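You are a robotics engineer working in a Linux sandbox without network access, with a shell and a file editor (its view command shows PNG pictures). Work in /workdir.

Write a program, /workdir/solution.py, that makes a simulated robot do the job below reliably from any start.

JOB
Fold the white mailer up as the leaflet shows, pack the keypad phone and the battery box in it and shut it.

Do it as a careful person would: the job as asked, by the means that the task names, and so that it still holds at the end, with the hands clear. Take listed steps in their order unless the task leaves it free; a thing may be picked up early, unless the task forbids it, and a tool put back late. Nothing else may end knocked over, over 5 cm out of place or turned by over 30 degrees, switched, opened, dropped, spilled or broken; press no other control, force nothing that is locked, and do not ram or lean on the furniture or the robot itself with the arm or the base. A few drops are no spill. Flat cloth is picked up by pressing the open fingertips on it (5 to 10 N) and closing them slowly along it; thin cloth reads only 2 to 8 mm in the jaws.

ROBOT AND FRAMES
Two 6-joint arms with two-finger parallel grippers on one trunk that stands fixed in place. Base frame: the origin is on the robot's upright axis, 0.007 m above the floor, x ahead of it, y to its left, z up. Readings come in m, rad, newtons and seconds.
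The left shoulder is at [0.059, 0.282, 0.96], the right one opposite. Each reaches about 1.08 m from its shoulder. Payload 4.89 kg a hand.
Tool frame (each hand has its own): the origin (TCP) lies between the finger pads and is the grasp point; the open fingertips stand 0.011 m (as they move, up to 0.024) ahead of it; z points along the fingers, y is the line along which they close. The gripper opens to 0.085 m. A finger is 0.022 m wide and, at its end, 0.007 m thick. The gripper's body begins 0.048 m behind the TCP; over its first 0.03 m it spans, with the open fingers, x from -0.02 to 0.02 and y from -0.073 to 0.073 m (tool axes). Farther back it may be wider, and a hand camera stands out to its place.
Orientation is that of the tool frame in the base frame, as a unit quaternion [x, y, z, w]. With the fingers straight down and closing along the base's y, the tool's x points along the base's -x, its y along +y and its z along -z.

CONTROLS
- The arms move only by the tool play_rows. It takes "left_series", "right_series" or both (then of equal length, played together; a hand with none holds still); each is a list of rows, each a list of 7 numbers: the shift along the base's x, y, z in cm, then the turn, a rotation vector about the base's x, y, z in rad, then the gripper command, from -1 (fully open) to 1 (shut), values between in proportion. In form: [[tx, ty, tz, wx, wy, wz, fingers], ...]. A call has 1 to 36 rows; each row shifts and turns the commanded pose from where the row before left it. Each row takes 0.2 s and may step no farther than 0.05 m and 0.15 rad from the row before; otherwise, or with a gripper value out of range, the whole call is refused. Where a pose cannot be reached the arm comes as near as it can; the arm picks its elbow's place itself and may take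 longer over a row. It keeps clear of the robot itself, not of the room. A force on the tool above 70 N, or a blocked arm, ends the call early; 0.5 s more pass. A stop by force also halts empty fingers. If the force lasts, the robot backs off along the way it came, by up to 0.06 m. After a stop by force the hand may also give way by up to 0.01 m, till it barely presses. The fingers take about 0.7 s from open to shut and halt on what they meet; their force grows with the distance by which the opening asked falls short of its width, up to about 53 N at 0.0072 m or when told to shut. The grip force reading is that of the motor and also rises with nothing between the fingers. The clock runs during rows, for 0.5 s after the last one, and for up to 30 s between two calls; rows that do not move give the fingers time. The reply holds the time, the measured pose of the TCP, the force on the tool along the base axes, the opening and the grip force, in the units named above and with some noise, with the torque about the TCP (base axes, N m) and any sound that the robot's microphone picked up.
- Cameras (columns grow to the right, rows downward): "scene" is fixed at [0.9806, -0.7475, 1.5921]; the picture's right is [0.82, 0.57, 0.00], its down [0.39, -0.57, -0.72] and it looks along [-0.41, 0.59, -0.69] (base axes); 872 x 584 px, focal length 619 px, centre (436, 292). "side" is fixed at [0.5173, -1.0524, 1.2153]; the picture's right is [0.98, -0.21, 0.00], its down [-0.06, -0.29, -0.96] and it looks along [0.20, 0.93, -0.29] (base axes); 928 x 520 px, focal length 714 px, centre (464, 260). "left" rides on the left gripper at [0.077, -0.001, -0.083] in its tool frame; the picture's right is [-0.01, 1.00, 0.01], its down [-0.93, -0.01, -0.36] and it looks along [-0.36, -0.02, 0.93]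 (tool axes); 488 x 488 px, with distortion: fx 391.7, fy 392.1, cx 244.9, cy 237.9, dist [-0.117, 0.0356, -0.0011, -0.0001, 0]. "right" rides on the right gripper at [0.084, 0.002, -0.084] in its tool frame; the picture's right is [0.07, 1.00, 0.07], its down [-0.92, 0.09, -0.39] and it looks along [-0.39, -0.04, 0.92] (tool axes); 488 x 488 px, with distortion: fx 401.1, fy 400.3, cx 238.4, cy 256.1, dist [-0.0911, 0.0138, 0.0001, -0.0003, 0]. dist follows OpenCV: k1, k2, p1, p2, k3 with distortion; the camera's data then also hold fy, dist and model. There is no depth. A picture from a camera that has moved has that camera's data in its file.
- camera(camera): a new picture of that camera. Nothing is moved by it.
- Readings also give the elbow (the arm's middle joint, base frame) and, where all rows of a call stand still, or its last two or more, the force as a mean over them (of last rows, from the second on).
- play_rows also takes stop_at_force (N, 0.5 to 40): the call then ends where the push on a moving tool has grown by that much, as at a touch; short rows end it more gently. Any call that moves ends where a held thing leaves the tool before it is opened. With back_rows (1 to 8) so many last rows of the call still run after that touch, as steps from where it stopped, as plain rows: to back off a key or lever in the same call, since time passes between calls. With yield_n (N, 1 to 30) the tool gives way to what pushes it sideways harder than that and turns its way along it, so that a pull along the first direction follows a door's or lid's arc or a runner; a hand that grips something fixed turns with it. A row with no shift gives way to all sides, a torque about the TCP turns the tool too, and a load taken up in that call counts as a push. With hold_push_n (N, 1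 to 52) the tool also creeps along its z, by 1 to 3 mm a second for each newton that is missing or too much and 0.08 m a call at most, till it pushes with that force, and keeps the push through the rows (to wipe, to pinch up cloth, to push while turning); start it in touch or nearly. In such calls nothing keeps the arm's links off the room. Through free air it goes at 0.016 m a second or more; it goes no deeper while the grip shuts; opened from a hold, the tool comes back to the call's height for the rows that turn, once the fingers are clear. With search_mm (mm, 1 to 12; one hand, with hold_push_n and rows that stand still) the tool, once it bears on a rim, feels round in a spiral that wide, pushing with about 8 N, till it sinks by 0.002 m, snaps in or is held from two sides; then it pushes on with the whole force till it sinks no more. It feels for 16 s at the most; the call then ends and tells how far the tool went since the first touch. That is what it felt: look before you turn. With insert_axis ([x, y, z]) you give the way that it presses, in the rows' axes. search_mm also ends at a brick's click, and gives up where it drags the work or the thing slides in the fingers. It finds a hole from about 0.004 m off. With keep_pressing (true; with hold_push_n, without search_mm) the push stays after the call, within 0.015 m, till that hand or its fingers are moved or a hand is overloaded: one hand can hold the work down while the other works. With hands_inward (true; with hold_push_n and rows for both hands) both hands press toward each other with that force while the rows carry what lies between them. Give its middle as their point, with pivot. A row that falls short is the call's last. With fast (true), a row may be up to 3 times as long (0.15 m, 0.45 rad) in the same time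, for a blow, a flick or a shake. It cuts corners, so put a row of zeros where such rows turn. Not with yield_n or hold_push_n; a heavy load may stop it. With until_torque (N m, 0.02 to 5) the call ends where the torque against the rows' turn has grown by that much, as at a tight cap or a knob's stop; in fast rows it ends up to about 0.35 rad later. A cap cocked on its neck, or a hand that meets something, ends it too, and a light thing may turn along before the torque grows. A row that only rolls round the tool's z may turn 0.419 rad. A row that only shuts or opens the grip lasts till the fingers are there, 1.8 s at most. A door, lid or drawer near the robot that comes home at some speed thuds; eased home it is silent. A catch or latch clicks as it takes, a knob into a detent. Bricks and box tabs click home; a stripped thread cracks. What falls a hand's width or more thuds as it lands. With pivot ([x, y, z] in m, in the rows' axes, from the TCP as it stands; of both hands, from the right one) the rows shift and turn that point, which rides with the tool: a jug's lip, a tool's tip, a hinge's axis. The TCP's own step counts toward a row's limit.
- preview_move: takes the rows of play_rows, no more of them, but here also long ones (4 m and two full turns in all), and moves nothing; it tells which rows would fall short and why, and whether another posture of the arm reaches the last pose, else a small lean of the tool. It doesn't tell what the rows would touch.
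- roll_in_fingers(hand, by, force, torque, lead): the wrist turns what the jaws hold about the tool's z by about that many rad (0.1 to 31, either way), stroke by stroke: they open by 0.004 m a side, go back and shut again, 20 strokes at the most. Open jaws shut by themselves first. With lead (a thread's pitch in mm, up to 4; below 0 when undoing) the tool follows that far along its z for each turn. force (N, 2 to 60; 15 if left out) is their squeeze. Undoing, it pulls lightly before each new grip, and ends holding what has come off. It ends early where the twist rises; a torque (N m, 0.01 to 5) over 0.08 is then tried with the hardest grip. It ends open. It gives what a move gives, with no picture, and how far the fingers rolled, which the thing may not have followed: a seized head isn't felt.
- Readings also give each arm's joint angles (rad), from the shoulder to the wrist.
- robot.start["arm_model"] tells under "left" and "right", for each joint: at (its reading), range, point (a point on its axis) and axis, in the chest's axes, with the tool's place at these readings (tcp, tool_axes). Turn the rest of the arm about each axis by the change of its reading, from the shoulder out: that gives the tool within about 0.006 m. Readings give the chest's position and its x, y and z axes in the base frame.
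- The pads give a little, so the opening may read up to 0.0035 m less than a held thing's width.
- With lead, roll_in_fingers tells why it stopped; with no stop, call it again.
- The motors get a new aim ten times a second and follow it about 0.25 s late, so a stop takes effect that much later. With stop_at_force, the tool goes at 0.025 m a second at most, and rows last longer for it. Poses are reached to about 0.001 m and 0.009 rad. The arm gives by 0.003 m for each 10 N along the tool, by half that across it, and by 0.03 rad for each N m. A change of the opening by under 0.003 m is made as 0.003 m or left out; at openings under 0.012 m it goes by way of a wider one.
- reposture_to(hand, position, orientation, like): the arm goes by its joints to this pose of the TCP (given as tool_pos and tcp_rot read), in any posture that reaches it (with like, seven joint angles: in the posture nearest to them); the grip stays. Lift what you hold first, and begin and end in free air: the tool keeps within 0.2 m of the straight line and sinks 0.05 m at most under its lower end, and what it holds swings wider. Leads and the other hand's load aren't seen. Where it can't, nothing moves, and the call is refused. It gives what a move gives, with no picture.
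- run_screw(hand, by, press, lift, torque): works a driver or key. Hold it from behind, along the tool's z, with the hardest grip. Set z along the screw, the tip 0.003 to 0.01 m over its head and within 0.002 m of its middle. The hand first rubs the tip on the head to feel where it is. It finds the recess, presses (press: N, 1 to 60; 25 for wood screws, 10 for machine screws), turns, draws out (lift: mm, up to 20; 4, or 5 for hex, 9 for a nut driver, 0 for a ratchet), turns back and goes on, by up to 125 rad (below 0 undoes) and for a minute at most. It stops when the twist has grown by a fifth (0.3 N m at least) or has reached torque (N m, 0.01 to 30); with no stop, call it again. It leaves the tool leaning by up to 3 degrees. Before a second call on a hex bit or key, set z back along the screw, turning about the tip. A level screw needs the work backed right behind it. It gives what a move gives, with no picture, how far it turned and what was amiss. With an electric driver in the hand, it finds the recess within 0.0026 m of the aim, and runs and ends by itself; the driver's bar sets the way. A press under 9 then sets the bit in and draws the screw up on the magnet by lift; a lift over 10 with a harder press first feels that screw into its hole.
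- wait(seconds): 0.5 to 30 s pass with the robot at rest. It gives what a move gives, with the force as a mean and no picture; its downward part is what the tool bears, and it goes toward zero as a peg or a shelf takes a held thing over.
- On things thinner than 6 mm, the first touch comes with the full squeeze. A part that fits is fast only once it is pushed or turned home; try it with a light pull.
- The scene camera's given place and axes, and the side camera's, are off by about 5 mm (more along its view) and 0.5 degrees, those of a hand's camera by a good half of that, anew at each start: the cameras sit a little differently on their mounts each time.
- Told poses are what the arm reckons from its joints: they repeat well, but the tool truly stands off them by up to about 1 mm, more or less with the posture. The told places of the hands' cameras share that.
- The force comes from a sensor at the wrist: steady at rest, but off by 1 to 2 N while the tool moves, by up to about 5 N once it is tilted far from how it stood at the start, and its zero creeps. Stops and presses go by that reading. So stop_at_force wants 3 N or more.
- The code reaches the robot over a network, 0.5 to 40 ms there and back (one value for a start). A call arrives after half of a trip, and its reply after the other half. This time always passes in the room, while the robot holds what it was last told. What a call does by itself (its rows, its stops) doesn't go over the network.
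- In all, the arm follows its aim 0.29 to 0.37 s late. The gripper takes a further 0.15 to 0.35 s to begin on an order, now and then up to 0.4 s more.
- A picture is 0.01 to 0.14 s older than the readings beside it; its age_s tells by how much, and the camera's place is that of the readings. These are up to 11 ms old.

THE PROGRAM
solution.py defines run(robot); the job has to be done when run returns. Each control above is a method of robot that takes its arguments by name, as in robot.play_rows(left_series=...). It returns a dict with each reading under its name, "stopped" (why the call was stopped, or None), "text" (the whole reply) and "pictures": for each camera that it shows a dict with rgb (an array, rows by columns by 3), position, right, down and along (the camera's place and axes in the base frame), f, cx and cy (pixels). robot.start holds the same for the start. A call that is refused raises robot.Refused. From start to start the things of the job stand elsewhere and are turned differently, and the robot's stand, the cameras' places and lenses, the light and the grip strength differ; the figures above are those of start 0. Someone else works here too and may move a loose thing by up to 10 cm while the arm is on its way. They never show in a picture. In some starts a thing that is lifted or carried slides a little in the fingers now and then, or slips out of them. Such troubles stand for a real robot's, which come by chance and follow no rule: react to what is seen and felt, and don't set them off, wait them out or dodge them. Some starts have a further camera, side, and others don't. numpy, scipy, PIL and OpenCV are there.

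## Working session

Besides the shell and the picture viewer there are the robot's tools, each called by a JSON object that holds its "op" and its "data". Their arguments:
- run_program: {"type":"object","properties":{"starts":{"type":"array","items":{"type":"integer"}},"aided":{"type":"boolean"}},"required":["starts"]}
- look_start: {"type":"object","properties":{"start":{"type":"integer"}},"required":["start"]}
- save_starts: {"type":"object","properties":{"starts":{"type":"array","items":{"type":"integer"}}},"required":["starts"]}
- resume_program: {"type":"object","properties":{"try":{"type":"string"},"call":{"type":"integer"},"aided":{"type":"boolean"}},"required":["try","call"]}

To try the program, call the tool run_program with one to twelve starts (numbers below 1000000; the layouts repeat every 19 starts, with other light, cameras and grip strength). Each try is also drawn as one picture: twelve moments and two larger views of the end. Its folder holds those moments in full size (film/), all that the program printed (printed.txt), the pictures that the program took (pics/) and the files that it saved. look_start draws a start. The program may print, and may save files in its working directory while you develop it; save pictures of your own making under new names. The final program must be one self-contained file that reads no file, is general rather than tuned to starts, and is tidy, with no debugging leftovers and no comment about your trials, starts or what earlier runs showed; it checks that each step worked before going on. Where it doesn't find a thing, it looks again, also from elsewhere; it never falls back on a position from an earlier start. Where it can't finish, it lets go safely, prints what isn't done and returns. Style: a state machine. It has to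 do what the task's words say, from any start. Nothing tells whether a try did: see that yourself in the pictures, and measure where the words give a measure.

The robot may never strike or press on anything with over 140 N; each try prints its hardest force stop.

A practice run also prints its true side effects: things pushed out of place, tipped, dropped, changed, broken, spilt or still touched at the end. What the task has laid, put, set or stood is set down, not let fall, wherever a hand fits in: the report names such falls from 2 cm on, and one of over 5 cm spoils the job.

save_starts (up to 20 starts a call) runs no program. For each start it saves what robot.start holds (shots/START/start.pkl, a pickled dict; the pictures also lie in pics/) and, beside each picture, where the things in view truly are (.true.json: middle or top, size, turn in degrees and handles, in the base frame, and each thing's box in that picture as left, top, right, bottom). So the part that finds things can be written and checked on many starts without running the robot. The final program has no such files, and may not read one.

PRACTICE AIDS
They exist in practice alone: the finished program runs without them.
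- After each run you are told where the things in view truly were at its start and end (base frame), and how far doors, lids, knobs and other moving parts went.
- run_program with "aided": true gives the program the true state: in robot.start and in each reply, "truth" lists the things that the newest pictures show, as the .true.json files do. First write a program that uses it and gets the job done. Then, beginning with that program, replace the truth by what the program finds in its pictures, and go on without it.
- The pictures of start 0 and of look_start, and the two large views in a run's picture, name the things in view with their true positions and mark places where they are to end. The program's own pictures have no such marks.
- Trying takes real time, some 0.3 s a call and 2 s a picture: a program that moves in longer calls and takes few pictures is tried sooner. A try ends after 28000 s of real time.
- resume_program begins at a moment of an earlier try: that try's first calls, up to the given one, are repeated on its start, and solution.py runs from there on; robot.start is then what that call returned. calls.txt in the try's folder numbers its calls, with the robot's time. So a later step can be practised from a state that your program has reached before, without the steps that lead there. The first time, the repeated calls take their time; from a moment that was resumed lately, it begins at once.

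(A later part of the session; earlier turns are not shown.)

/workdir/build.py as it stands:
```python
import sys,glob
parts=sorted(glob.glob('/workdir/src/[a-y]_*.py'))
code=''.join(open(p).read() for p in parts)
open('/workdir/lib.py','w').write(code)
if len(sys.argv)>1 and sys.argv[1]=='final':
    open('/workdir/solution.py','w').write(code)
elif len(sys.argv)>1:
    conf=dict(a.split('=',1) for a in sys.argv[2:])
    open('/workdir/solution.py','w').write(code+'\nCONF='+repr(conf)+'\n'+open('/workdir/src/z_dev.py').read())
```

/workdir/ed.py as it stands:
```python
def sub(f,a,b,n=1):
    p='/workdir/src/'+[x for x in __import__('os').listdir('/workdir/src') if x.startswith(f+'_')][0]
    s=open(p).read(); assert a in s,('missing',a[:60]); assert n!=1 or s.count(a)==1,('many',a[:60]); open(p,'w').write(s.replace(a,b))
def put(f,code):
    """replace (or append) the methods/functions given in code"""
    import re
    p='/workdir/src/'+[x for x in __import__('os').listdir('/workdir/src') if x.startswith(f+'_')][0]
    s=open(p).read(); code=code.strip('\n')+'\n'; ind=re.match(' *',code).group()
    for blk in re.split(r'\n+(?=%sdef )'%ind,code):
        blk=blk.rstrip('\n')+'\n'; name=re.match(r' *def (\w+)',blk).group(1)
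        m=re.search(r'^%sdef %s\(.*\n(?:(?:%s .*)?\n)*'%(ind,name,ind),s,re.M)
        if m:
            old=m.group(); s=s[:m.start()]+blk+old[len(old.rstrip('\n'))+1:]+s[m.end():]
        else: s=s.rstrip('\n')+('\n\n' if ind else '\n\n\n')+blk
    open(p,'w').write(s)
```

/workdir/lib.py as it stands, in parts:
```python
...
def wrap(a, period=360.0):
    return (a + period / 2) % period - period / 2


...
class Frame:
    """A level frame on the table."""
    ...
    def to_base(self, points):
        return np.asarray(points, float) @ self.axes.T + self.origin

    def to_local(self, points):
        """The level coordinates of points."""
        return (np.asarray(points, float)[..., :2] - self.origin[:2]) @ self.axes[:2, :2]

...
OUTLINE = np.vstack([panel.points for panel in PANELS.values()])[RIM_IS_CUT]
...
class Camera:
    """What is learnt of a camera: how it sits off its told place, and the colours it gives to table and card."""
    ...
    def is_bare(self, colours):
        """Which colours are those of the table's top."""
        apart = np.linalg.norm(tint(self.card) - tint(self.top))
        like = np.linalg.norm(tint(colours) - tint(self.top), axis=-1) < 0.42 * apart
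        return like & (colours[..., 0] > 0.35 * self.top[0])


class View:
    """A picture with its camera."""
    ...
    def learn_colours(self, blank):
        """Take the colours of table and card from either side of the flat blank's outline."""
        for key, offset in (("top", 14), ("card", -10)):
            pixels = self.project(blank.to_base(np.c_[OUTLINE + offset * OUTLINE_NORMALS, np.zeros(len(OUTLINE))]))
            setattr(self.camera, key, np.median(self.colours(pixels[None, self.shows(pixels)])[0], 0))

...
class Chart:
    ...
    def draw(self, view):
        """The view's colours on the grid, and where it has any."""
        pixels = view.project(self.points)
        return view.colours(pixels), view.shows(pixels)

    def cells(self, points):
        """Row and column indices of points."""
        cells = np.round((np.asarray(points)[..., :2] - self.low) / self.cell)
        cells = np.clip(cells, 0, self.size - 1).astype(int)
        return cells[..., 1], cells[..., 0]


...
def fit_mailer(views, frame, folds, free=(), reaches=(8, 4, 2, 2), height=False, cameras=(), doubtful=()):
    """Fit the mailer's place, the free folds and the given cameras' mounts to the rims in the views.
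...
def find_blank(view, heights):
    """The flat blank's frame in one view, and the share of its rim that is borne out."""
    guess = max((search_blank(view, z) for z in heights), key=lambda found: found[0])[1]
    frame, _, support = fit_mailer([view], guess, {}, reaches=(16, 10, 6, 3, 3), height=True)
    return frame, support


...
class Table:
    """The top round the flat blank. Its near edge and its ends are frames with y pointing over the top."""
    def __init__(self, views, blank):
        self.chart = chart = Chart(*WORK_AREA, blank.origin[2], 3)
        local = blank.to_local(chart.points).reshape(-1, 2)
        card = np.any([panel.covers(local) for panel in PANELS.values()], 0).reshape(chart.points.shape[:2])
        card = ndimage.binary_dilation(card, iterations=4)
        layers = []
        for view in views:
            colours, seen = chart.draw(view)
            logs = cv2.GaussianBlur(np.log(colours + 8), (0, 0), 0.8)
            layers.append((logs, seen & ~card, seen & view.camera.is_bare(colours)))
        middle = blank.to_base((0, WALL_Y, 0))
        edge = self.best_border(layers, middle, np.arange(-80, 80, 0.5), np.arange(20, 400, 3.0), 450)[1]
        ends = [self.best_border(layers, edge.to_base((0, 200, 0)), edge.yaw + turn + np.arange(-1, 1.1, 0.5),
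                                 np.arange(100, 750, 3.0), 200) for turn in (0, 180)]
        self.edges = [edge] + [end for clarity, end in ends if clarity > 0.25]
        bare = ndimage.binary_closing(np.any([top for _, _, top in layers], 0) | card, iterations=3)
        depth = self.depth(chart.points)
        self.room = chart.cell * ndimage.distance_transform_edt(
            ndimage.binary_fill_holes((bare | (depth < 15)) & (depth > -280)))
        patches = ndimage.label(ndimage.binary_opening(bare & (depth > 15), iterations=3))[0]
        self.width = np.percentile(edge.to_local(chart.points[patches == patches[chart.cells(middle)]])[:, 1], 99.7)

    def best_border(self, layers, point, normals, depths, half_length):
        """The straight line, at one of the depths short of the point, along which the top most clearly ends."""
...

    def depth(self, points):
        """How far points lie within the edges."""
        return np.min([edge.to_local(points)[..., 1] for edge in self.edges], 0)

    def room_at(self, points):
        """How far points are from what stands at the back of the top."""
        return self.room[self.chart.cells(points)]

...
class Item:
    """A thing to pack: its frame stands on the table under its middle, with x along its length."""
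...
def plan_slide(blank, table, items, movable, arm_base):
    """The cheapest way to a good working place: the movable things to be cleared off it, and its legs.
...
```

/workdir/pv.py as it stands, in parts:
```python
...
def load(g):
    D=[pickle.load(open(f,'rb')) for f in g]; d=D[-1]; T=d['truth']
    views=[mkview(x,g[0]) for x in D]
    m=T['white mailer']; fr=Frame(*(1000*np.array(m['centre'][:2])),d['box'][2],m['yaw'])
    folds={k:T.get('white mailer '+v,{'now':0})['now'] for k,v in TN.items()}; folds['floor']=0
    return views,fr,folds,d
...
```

{"op": "resume_program", "data": {"try": "084_start136", "call": 174, "aided": true}}

```text
start 136: the program ran to its end; ended at 695 s after 187 calls; force stops 0; side effects: none; picture: runs/087_start136/film.png
truly, at the start (base frame, m): white mailer middle [0.553, -0.416, 0.745], turned 114.0 degrees; keypad phone middle [0.547, -0.746, 0.752], turned -49.0 degrees; white mailer inside top [0.55, -0.418, 0.747], turned 114.0 degrees; battery box middle [0.386, -0.04, 0.753], turned -178.0 degrees; white mailer left lid wing middle [0.443, -0.577, 0.745], turned to 0.0 degrees (shut 90.0, open 0.0); white mailer tuck flap middle [0.33, -0.514, 0.745], turned to -0.0 degrees (shut 90.0, open 0.0); white mailer right inner wall middle [0.478, -0.244, 0.745], turned to 0.0 degrees (shut 90.0, open 0.0); case lid middle [0.522, -1.007, 0.762], turned -83.0 degrees; white mailer right front ear middle [0.583, -0.279, 0.745], turned to -0.0 degrees (shut 90.0, open 0.0); white mailer right wall top middle [0.491, -0.273, 0.745], turned to 0.0 degrees (shut 90.0, open 0.0); white mailer left back ear middle [0.523, -0.553, 0.745], turned to 0.0 degrees (shut 90.0, open 0.0); white mailer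 right outer wall middle [0.504, -0.303, 0.745], turned to -0.0 degrees (shut 90.0, open 0.0); white mailer lid middle [0.402, -0.482, 0.745], turned to -0.0 degrees (shut 90.0, open 0.0); light switch rocker middle [0.945, -0.063, 1.196], turned to 7.0 degrees (shut -7.0, open 7.0); white mailer right back ear middle [0.432, -0.345, 0.745], turned to 0.0 degrees (shut 90.0, open 0.0); white mailer left inner wall middle [0.629, -0.588, 0.745], turned to 0.0 degrees (shut 90.0, open 0.0)
truly, at the end (base frame, m): white mailer middle [0.594, -0.14, 0.745], turned -154.0 degrees; keypad phone middle [0.547, -0.746, 0.752], turned -49.0 degrees; white mailer inside top [0.596, -0.144, 0.747], turned -154.0 degrees; battery box middle [0.435, -0.706, 0.753], turned 147.0 degrees; white mailer right back ear middle [0.527, -0.263, 0.746], turned to 1.2 degrees (shut 90.0, open 0.0); white mailer left front ear middle [0.661, -0.016, 0.745], turned to 0.0 degrees (shut 90.0, open 0.0); white mailer right wall top middle [0.454, -0.208, 0.745], turned to -0.0 degrees (shut 90.0, open 0.0); white mailer left wall top middle [0.734, -0.072, 0.745], turned to 0.2 degrees (shut 90.0, open 0.0); white mailer right outer wall middle [0.483, -0.193, 0.745], turned to 0.0 degrees (shut 90.0, open 0.0); white mailer left outer wall middle [0.705, -0.086, 0.745], turned to 0.0 degrees (shut 90.0, open 0.0); white mailer left inner wall middle [0.763, -0.058, 0.745], turned to 0.1 degrees (shut 90.0, open 0.0); white mailer right inner wall middle [0.425, -0.222, 0.745], turned to 0.0 degrees (shut 90.0, open 0.0); white mailer right lid wing middle [0.573, -0.334, 0.745], turned to 0.1 degrees (shut 90.0, open 0.0); white mailer back wall middle [0.63, -0.215, 0.745], turned to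 -0.0 degrees (shut 90.0, open 0.0); white mailer front wall middle [0.558, -0.065, 0.745], turned to 0.0 degrees (shut 90.0, open 0.0); white mailer right front ear middle [0.456, -0.115, 0.745], turned to 0.0 degrees (shut 90.0, open 0.0)
truly, parts that move: white mailer left lid wing turns from 90 (shut) to 0 (open) degrees: 0 at the start, 0 to 0.3 on the way, 0.3 at the end; white mailer tuck flap turns from 90 (shut) to 0 (open) degrees: -0 at the start, -0 to -0 on the way, 0 at the end; white mailer right inner wall turns from 90 (shut) to 0 (open) degrees: 0 at the start, 0 to 0 on the way, 0 at the end; white mailer right front ear turns from 90 (shut) to 0 (open) degrees: -0 at the start, -0 to -0 on the way, 0 at the end; white mailer right wall top turns from 90 (shut) to 0 (open) degrees: 0 at the start, 0 to 0 on the way, -0 at the end; white mailer left back ear turns from 90 (shut) to 0 (open) degrees: 0 at the start, 0 to 0.7 on the way, 0.7 at the end; white mailer right outer wall turns from 90 (shut) to 0 (open) degrees: -0 at the start, -0 to 0.1 on the way, 0 at the end; white mailer lid turns from 90 (shut) to 0 (open) degrees: -0 at the start, -0 to 0.1 on the way, 0 at the end
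```

```bash
cd /workdir && ./lg | cut -c1-260 | tail -n +14 | head -70
```

```text
== plan 17 {}
> plan [ 601.9 -125.2  742.7] -158 () ['c13'] [ 622. -105.] -83
== slide_blank 17 {}
#18 t455 slide_blank L(-152,-80,75) e(0,0,0) F(0,-1,0) R(152,81,74) e(0,0,-1) F(0,0,1)
> obs sup 0.99 1.5s err [-2.  -2.1] 0.4
#23 t458 slide_blank L(-151,-80,15) e(1,0,1) F(0,0,0) R(152,81,14) e(0,0,0) F(0,0,0)
#24 t461 feel_top L(-151,-80,1) e(1,0,0) F(0,0,1) touch
#25 t463 feel_top R(152,81,1) e(0,0,0) F(0,0,1) touch
#26 t464 slide_blank L(-146,-68,1) e(0,-1,1) F(-1,-1,0) R(146,67,1) e(0,0,0) F(2,0,1) box(0,1,2 -0/0)
#27 t466 slide_blank L(-153,-65,1) e(0,0,0) F(0,0,-1) R(145,67,1) e(0,-1,0) F(5,-2,1) box(-1,1,2 -0/0) touch
#28 t468 slide_blank L(-150,-72,121) e(0,-1,0) F(0,0,-1) R(149,72,121) e(-1,0,0) F(0,0,0) box(6,1,2 1/0)
> obs sup 0.99 1.3s err [-1.6 -1.1] -0.5
== plan 32 {'right': 1}
> plan [ 602.  -126.4  742.7] -157 () ['c13'] [ 622. -106.] -82
== slide_blank 32 {'right': 1}
#33 t473 slide_blank L(-151,-81,75) e(1,-1,0) F(0,1,1) R(151,81,75) e(-1,0,0) F(0,0,0) box(2,1,2 0/0)
> obs sup 0.99 1.4s err [-1.5 -1.2] -0.5
#38 t476 slide_blank L(-151,-81,14) e(1,-1,0) F(-1,1,0) R(151,81,14) e(-1,0,0) F(0,0,1) box(1,1,2 0/0)
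#39 t478 feel_top L(-151,-81,1) e(1,0,0) F(0,0,1) touch
#40 t480 feel_top R(151,81,1) e(0,0,0) F(0,0,1) touch
#41 t482 slide_blank L(-146,-68,1) e(-1,-1,0) F(-1,-1,0) R(146,67,1) e(0,0,0) F(1,0,0) box(0,1,2 -1/0)
#42 t483 slide_blank L(-151,-65,1) e(0,0,0) F(0,0,0) R(146,67,1) e(0,-1,0) F(3,-3,1) touch
#43 t485 slide_blank L(-150,-72,121) e(0,-1,0) F(-1,0,-1) R(149,72,121) e(-1,0,0) F(0,0,0) box(4,1,2 1/0) rbe=1
> obs sup 0.99 1.4s err [-1.5 -1.4] -0.4
== plan 47 {'right': 2}
> plan [ 601.8 -127.2  742.7] -157 () ['c13'] [ 622. -107.] -82
== slide_blank 47 {'right': 2}
#48 t490 slide_blank L(-151,-81,75) e(1,0,0) F(0,0,0) R(151,80,75) e(-1,0,0) F(0,0,0) box(1,1,2 0/0)
> obs sup 0.99 1.3s err [-1.4 -1.4] -0.4
#53 t493 slide_blank L(-152,-80,14) e(0,0,0) F(0,0,0) R(152,80,14) e(0,0,0) F(0,0,0)
#54 t495 feel_top L(-152,-80,1) e(0,0,0) F(0,-1,1) touch
#55 t497 feel_top R(152,81,1) e(0,0,0) F(0,0,0) touch
#56 t499 slide_blank L(-146,-67,1) e(0,0,0) F(-2,-1,0) R(146,68,2) e(1,1,0) F(2,1,0) box(0,1,2 -1/0)
#57 t500 slide_blank L(-152,-64,1) e(0,0,0) F(0,-1,0) R(145,67,1) e(0,0,-1) F(4,-2,0) rbe=0 touch
#58 t502 slide_blank L(-150,-72,121) e(0,-1,0) F(0,0,-1) R(149,72,121) e(-1,1,0) F(0,0,0) box(5,1,2 1/0) lo=1
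> obs sup 0.99 1.5s err [-1.3 -1.3] -0.3
== plan 62 {'right': 3}
> plan [ 601.7 -128.3  742.7] -157 () ['c13'] [ 622. -108.] -82
== slide_blank 62 {'right': 3}
#63 t508 slide_blank L(-151,-81,75) e(1,-1,0) F(0,0,0) R(151,82,75) e(-1,1,0) F(0,0,0) box(1,1,2 0/0)
> obs sup 0.99 1.5s err [-1.1 -1.3] -0.3
#68 t511 slide_blank L(-152,-81,14) e(0,-1,0) F(0,0,1) R(151,81,14) e(-1,1,0) F(0,-1,1)
#69 t513 feel_top L(-151,-81,1) e(1,0,0) F(0,-1,1) touch
#70 t515 feel_top R(151,81,1) e(0,0,0) F(0,-1,1) touch
#71 t516 slide_blank L(-146,-67,1) e(0,0,0) F(-1,-1,0) R(146,68,2) e(0,1,0) F(1,0,2) box(1,0,2 -1/0)
#72 t518 slide_blank L(-151,-65,1) e(0,0,1) F(0,0,0) R(141,69,4) e(0,0,1) F(-1,0,3) box(2,0,2 -1/0) lbe=1 touch
#73 t520 slide_blank L(-150,-72,121) e(0,-1,0) F(0,0,0) R(151,71,121) e(1,-1,0) F(1,-1,0) box(8,-1,2 -1/0)
> obs sup 1.00 1.4s err [-2.2 -1.7] 0.1
== plan 77 {'right': 4}
> plan [ 600.4 -128.6  742.7] -158 () ['c13'] [ 620. -109.] -83
== slide_blank 77 {'right': 4}
#78 t525 slide_blank L(-151,-81,75) e(1,-1,0) F(0,-1,1) R(153,81,74) e(1,0,-1) F(0,0,0) box(2,2,2 -0/0)
> obs sup 0.99 1.2s err [-2.  -1.9] 0.2
#83 t528 slide_blank L(-152,-81,14) e(0,0,0) F(0,0,0) R(153,81,14) e(1,0,0) F(0,0,0)
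#84 t530 feel_top L(-152,-81,1) e(0,0,0) F(0,0,1) touch
#85 t532 feel_top R(153,80,1) e(0,0,0) F(0,0,1) touch
#86 t534 slide_blank L(-146,-67,1) e(0,0,0) F(0,0,0) R(146,67,3) e(0,0,0) F(1,0,0) box(1,1,2 -0/0)
#87 t535 slide_blank L(-153,-63,1) e(0,0,0) F(0,0,0) R(138,70,4) e(0,0,1) F(-1,0,4) box(-2,3,2 -1/0) touch
#88 t537 slide_blank L(-149,-72,121) e(1,-1,0) F(0,0,-1) R(151,71,121) e(1,-1,0) F(0,-1,0) box(9,0,2 -0/0)
> obs sup 0.99 1.4s err [-1.5 -1.5] -0.5
== plan 92 {'right': 5}
> plan [ 601.9 -130.1  742.7] -158 () ['c13'] [ 622. -110.] -83
== slide_blank 92 {'right': 5}
#93 t542 slide_blank L(-151,-81,75) e(1,0,0) F(0,-1,0) R(153,80,75) e(1,0,0) F(0,0,0) box(2,1,2 0/0)
> obs sup 0.99 1.3s err [-1.6 -1.5] -0.5
#98 t545 slide_blank L(-151,-80,14) e(1,1,0) F(-1,0,0) R(153,80,14) e(1,0,0) F(0,0,0) box(2,2,2 0/0)
#99 t547 feel_top L(-151,-80,1) e(1,1,0) F(0,0,2) touch
#100 t549 feel_top R(153,80,1) e(0,0,0) F(1,0,1) touch
#101 t551 slide_blank L(-146,-68,1) e(0,-1,0) F(0,-1,2) R(146,67,4) e(0,0,0) F(1,0,1) box(1,1,2 -1/0)
#102 t554 slide_blank L(-144,-91,1) e(1,0,0) F(0,0,0) R(108,106,4) e(0,0,0) F(-1,0,2) box(2,2,2 0/0) lfe=0 touch
```

```bash
cd /workdir && python3 build.py && sed -n 1,110p src/c_vision.py && cat > t_room.py <<'E'
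import sys,pickle,glob
from lib import *
import lib
class U(pickle.Unpickler):
    def persistent_load(s,n): return getattr(lib,n)
d=U(open(sorted(glob.glob(f'runs/{sys.argv[1]}/s*_plan.pkl'))[0],'rb')).load()
t=d['table']; print([(e.origin.round(),round(e.yaw)) for e in t.edges],t.width)
for n,c in d['rig'].cameras.items(): print(n,c.top,c.card)
ims=[cv2.applyColorMap(np.uint8(np.clip(t.room*1.5,0,255)),cv2.COLORMAP_JET)]
for f in sorted(glob.glob(f'runs/{sys.argv[1]}/v*.pk'))[2:8]:
    p=pickle.load(open(f,'rb')); v=View(d['rig'].cameras[p['camera']],p['picture'])
    col,seen=t.chart.draw(v); im=np.uint8(np.clip(col,0,255))[...,::-1].copy(); im[~seen]//=3
    b=seen&v.camera.is_bare(col); im[b]=im[b]//2+np.uint8([0,110,0]); cv2.putText(im,f[-12:],(5,15),0,.5,(0,255,255)); ims.append(im)
ims.append(ims[0]*0)
cv2.imwrite('v/a.png',np.vstack([np.hstack(ims[:4]),np.hstack(ims[4:])]))
E
python3 t_room.py 087_start136
```

```text
# ---------------------------------------------------------------- pictures

EDGE_SECTOR = 15


def tint(colours):
    """Hue-like coordinates that change little with the light."""
    logs = np.log(colours + 8)
    return np.stack([logs[..., 0] - logs[..., 1], logs[..., 1] - logs[..., 2]], -1)


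class Camera:
    """What is learnt of a camera: how it sits off its told place, and the colours it gives to table and card."""

    def __init__(self):
        self.mount = np.zeros(6)
        self.top = self.card = None

    def is_bare(self, colours):
        """Which colours are those of the table's top."""
        apart = np.linalg.norm(tint(self.card) - tint(self.top))
        like = np.linalg.norm(tint(colours) - tint(self.top), axis=-1) < 0.42 * apart
        return like & (colours[..., 0] > 0.35 * self.top[0])


class View:
    """A picture with its camera."""

    def __init__(self, camera, picture):
        self.camera = camera
        self.told_eye = 1000 * np.array(picture["position"], float)
        told_axes = np.array([picture[key] for key in ("right", "down", "along")]).T
        self.told_axes = Rotation.from_matrix(told_axes).as_matrix()
        self.focal = np.array([picture["f"], picture.get("fy", picture["f"])])
        self.centre = np.array([picture["cx"], picture["cy"]]) - 0.5
        self.distortion = picture.get("dist", np.zeros(5))
        self.rgb = np.asarray(picture["rgb"], np.float32)
        self.smooth = cv2.GaussianBlur(self.rgb, (0, 0), 0.7)

    @property
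    def eye(self):
        return self.told_eye + self.told_axes @ self.camera.mount[:3]

    def project(self, points):
        local = (points - self.eye) @ self.told_axes @ cv2.Rodrigues(np.radians(self.camera.mount[3:]))[0]
        x, y = np.moveaxis(np.clip(local[..., :2] / np.maximum(local[..., 2:], 1.0), -4, 4), -1, 0)
        k1, k2, p1, p2, k3 = self.distortion
        r2 = np.minimum(x * x + y * y, 1.5)
        gain = 1 + r2 * (k1 + r2 * (k2 + r2 * k3))
        bent = [x * gain + 2 * p1 * x * y + p2 * (r2 + 2 * x * x), y * gain + p1 * (r2 + 2 * y * y) + 2 * p2 * x * y]
        return np.stack(bent, -1) * self.focal + self.centre

    def scale(self, point):
        """Pixels to the millimetre at a point."""
        return self.focal[0] / np.linalg.norm(point - self.eye)

    def shows(self, pixels, margin=1):
        return np.all((pixels > margin) & (pixels < np.array(self.rgb.shape[1::-1]) - 1 - margin), -1)

    def colours(self, pixels):
        return cv2.remap(self.smooth, pixels.astype(np.float32), None, cv2.INTER_LINEAR,
                         borderMode=cv2.BORDER_REPLICATE)

    def learn_colours(self, blank):
        """Take the colours of table and card from either side of the flat blank's outline."""
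        for key, offset in (("top", 14), ("card", -10)):
            pixels = self.project(blank.to_base(np.c_[OUTLINE + offset * OUTLINE_NORMALS, np.zeros(len(OUTLINE))]))
            setattr(self.camera, key, np.median(self.colours(pixels[None, self.shows(pixels)])[0], 0))

    def edge_votes(self, point, tolerance):
        """For each direction and pixel: how much the picture speaks for or against a rim of the card there.

        The tolerance is a length at the given point. Card is mostly the brighter side of a rim, and in the shade it
        takes on the table's tint. Plain, lit table speaks strongly against a rim; the black hands give no vote.
        """
        def grown(mask, size):
            return cv2.dilate(np.float32(mask), np.ones((size, size)))

        size = 2 * int(round(tolerance * self.scale(point) - 0.5)) + 1
        palest, brightest = (extreme(self.smooth / self.camera.card, 2) for extreme in (np.min, np.max))
        white = np.percentile(palest, 97)
        bare = self.camera.is_bare(self.smooth)
        seen = 1 - grown(1 - grown(bare | (brightest > 0.27 * white), 5), 11)
        down, right = np.gradient(cv2.GaussianBlur(np.log(self.smooth[..., 2] + 30), (0, 0), 0.7))
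        slope, way = np.hypot(right, down) / 0.025, bearing((right, down))
        by_card = grown((palest > 0.35 * white) & (palest > 0.7 * brightest) & ~bare, 5)
        strength = np.clip(slope - 0.6, 0, 1) * seen * np.maximum(by_card, 0.6)
        rising = np.array([strength * (np.abs(wrap(way - direction)) < 24) for direction in range(0, 360, EDGE_SECTOR)])
        plain = bare & (slope < 1) & (self.smooth[..., 0] > 0.7 * white * self.camera.top[0])
        amid_table = 1 - grown(~plain, size + 2 * int(self.scale(point)) + 4)
        falling = 0.8 * np.roll(rising, len(rising) // 2, 0) * (1 - grown(amid_table, size + 12))
        return (np.array([grown(layer, size) for layer in np.maximum(rising, falling)]) - 0.3 - amid_table) * seen


class Chart:
    """A level grid over the work area; rows run along y and columns along x."""

    def __init__(self, low, high, z, cell):
        self.low, self.z, self.cell = np.array(low, float), z, cell
        self.size = ((high - self.low) // cell).astype(int)

    @property
    def points(self):
        x, y = np.meshgrid(*(low + self.cell * np.arange(size) for low, size in zip(self.low, self.size)))
        return np.stack([x, y, np.full(x.shape, self.z)], -1)

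    def draw(self, view):
        """The view's colours on the grid, and where it has any."""
[(array([580.,  63., 743.]), -170), (array([ 776., -108.,  743.]), -261), (array([ 273., -188.,  743.]), -81)] 916.9095599954976
left [148.95064 103.43074  92.87612] [206.29648 187.50905 189.11127]
right [140.80261  105.06204   83.006874] [189.6331  184.43526 169.20747]
scene [138.48563  105.70804   96.214905] [191.45343 187.59816 188.16374]
side [140.3797   101.479294  87.743645] [194.67332 181.94672 183.80096]
```

View /workdir/v/a.png

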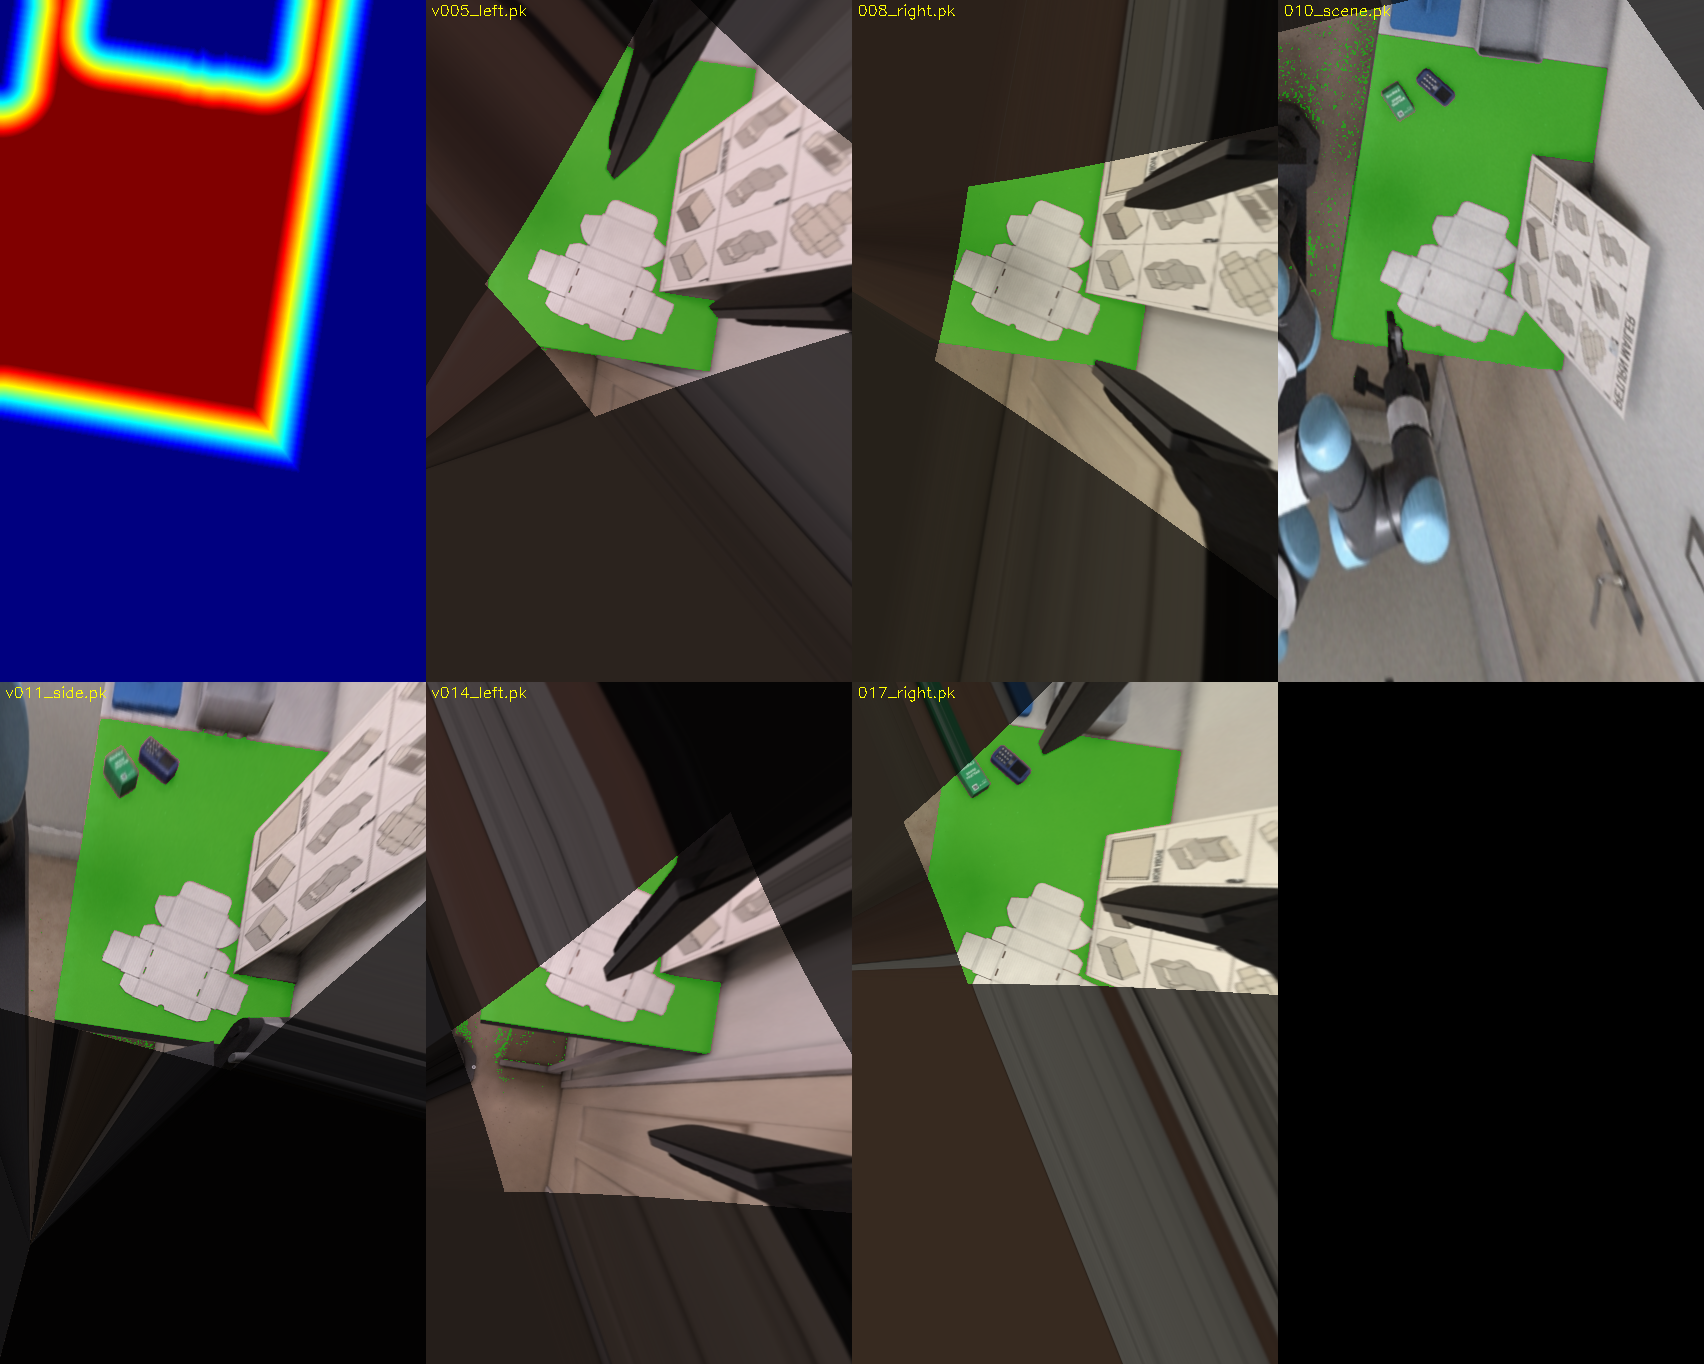

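```bash
cd /workdir && cat > /tmp/t.py <<'E'
import sys,pickle,glob,collections
sys.path.insert(0,'/workdir')
from lib import *
import lib
class U(pickle.Unpickler):
    def persistent_load(s,n): return getattr(lib,n)
res=collections.defaultdict(list)
for r in sorted(glob.glob('runs/0[5-8]*')):
    fs=sorted(glob.glob(r+'/s*_plan.pkl'))
    if not fs: continue
    try: d=U(open(fs[0],'rb')).load(); t=d['table']; t.edges
    except Exception as e: continue
    n=int(r.split('start')[1])
    res[n%19].append((n,[(round(float(e.to_local((0,0))[1])),round(wrap(e.yaw+90))) for e in t.edges]))
for k in sorted(res): print(k,res[k][-2:])
E
python3 /tmp/t.py
```

```text
0 [(19, [(-361, 43), (-22, -47), (947, 134)]), (57, [(-362, 43), (-15, -48), (942, 134)])]
1 [(20, [(-248, 38), (-114, -52), (1041, 129)]), (39, [(-248, 38), (-118, -52), (1041, 128)])]
2 [(2, [(-387, 32), (72, -58), (848, 122)]), (40, [(-391, 32), (72, -58), (853, 122)])]
3 [(136, [(-39, -80), (750, -171), (-241, 9)]), (136, [(-39, -80), (750, -171), (-241, 9)])]
4 [(42, [(-322, 58), (-34, -32), (959, 149)]), (61, [(-321, 58), (-32, -32), (956, 149)])]
5 [(43, [(-340, 10), (-116, -80), (1045, 101)]), (62, [(-335, 10), (-111, -80), (1040, 101)])]
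6 [(25, [(-365, -8), (502, -98), (418, 82)]), (44, [(-363, -8), (500, -98), (420, 82)])]
7 [(26, [(-378, 31), (-36, -59), (953, 121)]), (45, [(-378, 31), (-30, -59), (950, 121)])]
8 [(46, [(-268, 34), (-54, -56), (974, 124)]), (65, [(-265, 34), (-53, -56), (977, 124)])]
9 [(9, [(-327, 44), (61, -46), (863, 134)]), (104, [(-329, 44), (861, 134)])]
10 [(29, [(-358, 52), (-31, -38), (951, 142)]), (48, [(-353, 52), (-32, -38), (947, 142)])]
11 [(11, [(-369, 44), (-16, -46), (939, 134)])]
12 [(12, [(-310, 38), (-17, -52), (937, 128)]), (31, [(-311, 38), (-21, -52), (941, 128)])]
13 [(32, [(-201, 37), (-24, -53), (944, 127)]), (70, [(-200, 37), (-27, -53), (947, 127)])]
14 [(14, [(-235, 32), (-93, -58), (1013, 122)]), (128, [(-234, 32), (-98, -57), (1015, 123)])]
15 [(15, [(-346, 30), (63, -60), (857, 120)])]
16 [(35, [(-366, 56), (7, -34), (915, 147)]), (73, [(-371, 56), (5, -34), (915, 146)])]
17 [(55, [(-204, 40), (-101, -50), (1021, 130)]), (74, [(-202, 40), (-99, -50), (1025, 130)])]
18 [(18, [(-352, 42), (44, -48), (879, 132)]), (56, [(-351, 42), (48, -48), (880, 133)])]
```

```bash
cd /workdir && cat > /tmp/e.py <<'E'
import sys; sys.path.insert(0,'/workdir')
from ed import *
sub('d','''        edge = self.best_border(layers, middle, np.arange(-80, 80, 0.5), np.arange(20, 400, 3.0), 450)[1]
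        ends = [self.best_border(layers, edge.to_base((0, 200, 0)), edge.yaw + turn + np.arange(-1, 1.1, 0.5),
                                 np.arange(100, 750, 3.0), 200) for turn in (0, 180)]
        self.edges = [edge] + [end for clarity, end in ends if clarity > 0.25]
''','''        clearest = self.best_border(layers, middle, np.arange(-80, 80, 0.5), np.arange(20, 400, 3.0), 450)[1]

        # The near edge is the border that the robot stands farthest outside of.
        edge = min([clearest, *self.borders_across(layers, clearest)], key=lambda border: border.to_local((0, 0))[1])
        self.edges = [edge, *self.borders_across(layers, edge)]
''')
sub('d','''    def depth(self, points):''','''    def borders_across(self, layers, border):
        """The clearly seen borders that meet this one at right angles."""
        found = [self.best_border(layers, border.to_base((0, 200, 0)), border.yaw + turn + np.arange(-1, 1.1, 0.5),
                                  np.arange(100, 750, 3.0), 200) for turn in (0, 180)]
        return [across for clarity, across in found if clarity > 0.25]

    def depth(self, points):''')
E
python3 /tmp/e.py && python3 build.py && cat > t_sv.py <<'E'
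import sys,json
from lib import *
from PIL import Image
run='runs/084_start136/pics/'
def load(n,cams):
    p=json.load(open(run+n+'.json')); p['rgb']=np.array(Image.open(run+n+'.png').convert('RGB')); return View(cams[n[4:]],p)
out=[]
for names,box in ((['006_left','010_right','012_scene','013_side','017_left','021_right'],(553,-416,743,114)),(['130_left','135_right','137_scene','138_side','141_left','145_right'],None),(['176_left','181_right','183_scene','184_side','187_left','190_right'],None)):
    cams={k:Camera() for k in('left','right','scene','side')}
    vs=[load(n,cams) for n in names]
    b=Frame(*box) if box else find_blank(vs[2],[743])[0]
    b,_,s=fit_mailer(vs[:4],b,{},reaches=(25,16,8,4,2),height=True,cameras=cams.values())
    for v in vs[:4]: v.learn_colours(b)
    t=Table(vs,b); print(b.origin.round(),round(b.yaw),s,[(round(float(e.to_local((0,0))[1])),round(wrap(e.yaw+90))) for e in t.edges],t.width)
    items={'phone':Item(Frame(547,-746,743,-49),118,48),'battery box':Item(Frame(435,-706,743,147),90,56)}
    c,legs=plan_slide(b,t,items,[],{'left':np.array([59,282.]),'right':np.array([59,-282.])})
    im=cv2.applyColorMap(np.uint8(np.clip(t.room*1.5,0,255)),cv2.COLORMAP_JET)
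    for cg,fr in legs:
        print(cg,[(int(f.origin[0]),int(f.origin[1]),int(wrap(f.yaw)),int(t.room_at(f.to_base(np.c_[OUTLINE,0*OUTLINE[:,0]])).min())) for f in fr])
        for f in fr: im[t.chart.cells(f.to_base(np.c_[OUTLINE,0*OUTLINE[:,0]]))]=255
    out.append(im[:450])
cv2.imwrite('v/a.png',np.hstack(out))
E
python3 t_sv.py
```

```text
[ 554. -415.  742.] 114 0.9917877447883765 [(-240, 8), (-28, -82), (944, 98)] 693.5442092087284
[-1  1] [(553, -414, 113, 84), (553, -414, 106, 94), (553, -414, 98, 105), (553, -414, 91, 102), (553, -414, 83, 90), (553, -414, 76, 81), (553, -414, 68, 70), (553, -414, 61, 58), (553, -414, 53, 42)]
[-1 -1] [(553, -414, 53, 42), (553, -414, 46, 27), (533, -414, 46, 45), (533, -414, 38, 36), (533, -414, 31, 27), (533, -414, 23, 21), (533, -414, 16, 21), (533, -414, 8, 24), (533, -414, 1, 24), (533, -394, 1, 21), (533, -394, -6, 18), (533, -374, -6, 16), (533, -374, -13, 20)]
None [(533, -374, -13, 20), (513, -374, -13, 40), (513, -354, -13, 37), (513, -334, -13, 36), (513, -314, -13, 33), (513, -294, -13, 30), (513, -274, -13, 29), (513, -254, -13, 27), (513, -234, -13, 24), (493, -234, -13, 42), (493, -214, -13, 39), (493, -194, -13, 37), (493, -174, -13, 36), (493, -154, -13, 33)]
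[ 1 -1] [(493, -154, -13, 33), (493, -154, -21, 39), (493, -154, -28, 48), (493, -154, -36, 55), (493, -154, -43, 31), (473, -154, -43, 48), (473, -154, -51, 39), (473, -154, -58, 40), (493, -154, -58, 21)]
[ 495. -151.  743.] 192 0.990506329113924 [(-241, 9), (-26, -82), (946, 98)] 689.6012618547228
None [(494, -150, -168, 32), (494, -130, -168, 30), (494, -110, -168, 33), (494, -90, -168, 46), (514, -90, -168, 32)]
[1 1] [(514, -90, -168, 32), (514, -90, -160, 54), (514, -90, -153, 36), (514, -110, -153, 37), (514, -130, -153, 40), (514, -130, -145, 24), (494, -130, -145, 42), (494, -130, -138, 30), (474, -130, -138, 51), (474, -130, -130, 37), (474, -150, -130, 39), (454, -150, -130, 60), (454, -150, -123, 42), (454, -150, -115, 30), (434, -150, -115, 50), (434, -150, -108, 40), (434, -150, -100, 36), (434, -150, -93, 39), (434, -150, -85, 39), (434, -150, -78, 36), (434, -150, -70, 36), (434, -150, -63, 52), (454, -150, -63, 38), (474, -150, -63, 23), (474, -130, -63, 39), (494, -130, -63, 21)]
[ 597. -130.  743.] 205 0.981000633312223 [(-240, 9), (-26, -82), (946, 98)] 689.667603897972
[1 1] [(597, -130, -155, 10), (577, -130, -155, 26), (557, -130, -155, 43), (557, -130, -147, 24), (537, -130, -147, 42), (537, -130, -140, 27), (517, -130, -140, 45), (517, -130, -132, 36), (517, -150, -132, 39), (517, -150, -125, 28), (497, -150, -125, 46), (497, -150, -117, 27), (477, -150, -117, 46), (477, -150, -110, 36), (477, -150, -102, 27), (477, -150, -95, 30), (477, -150, -87, 33), (477, -150, -80, 30), (477, -150, -72, 30), (477, -150, -65, 45), (477, -170, -65, 35)]
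[ 1 -1] [(477, -170, -65, 35), (477, -190, -65, 33), (477, -210, -65, 34), (477, -230, -65, 37), (477, -250, -65, 40), (497, -250, -65, 21)]
```

View /workdir/v/a.png

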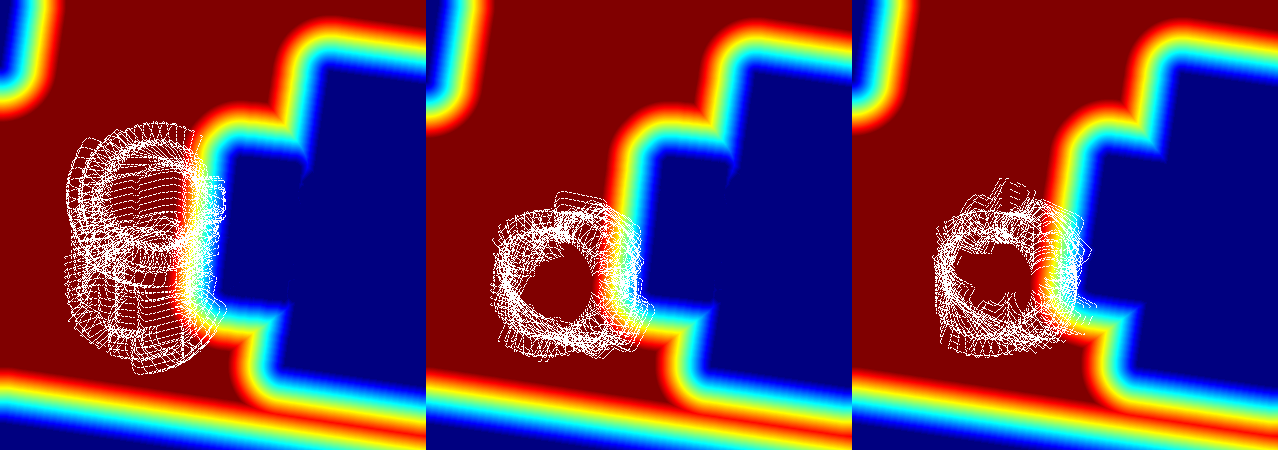

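```bash
cd /workdir && python3 build.py dev until=measure
```

```text
(no output)
```

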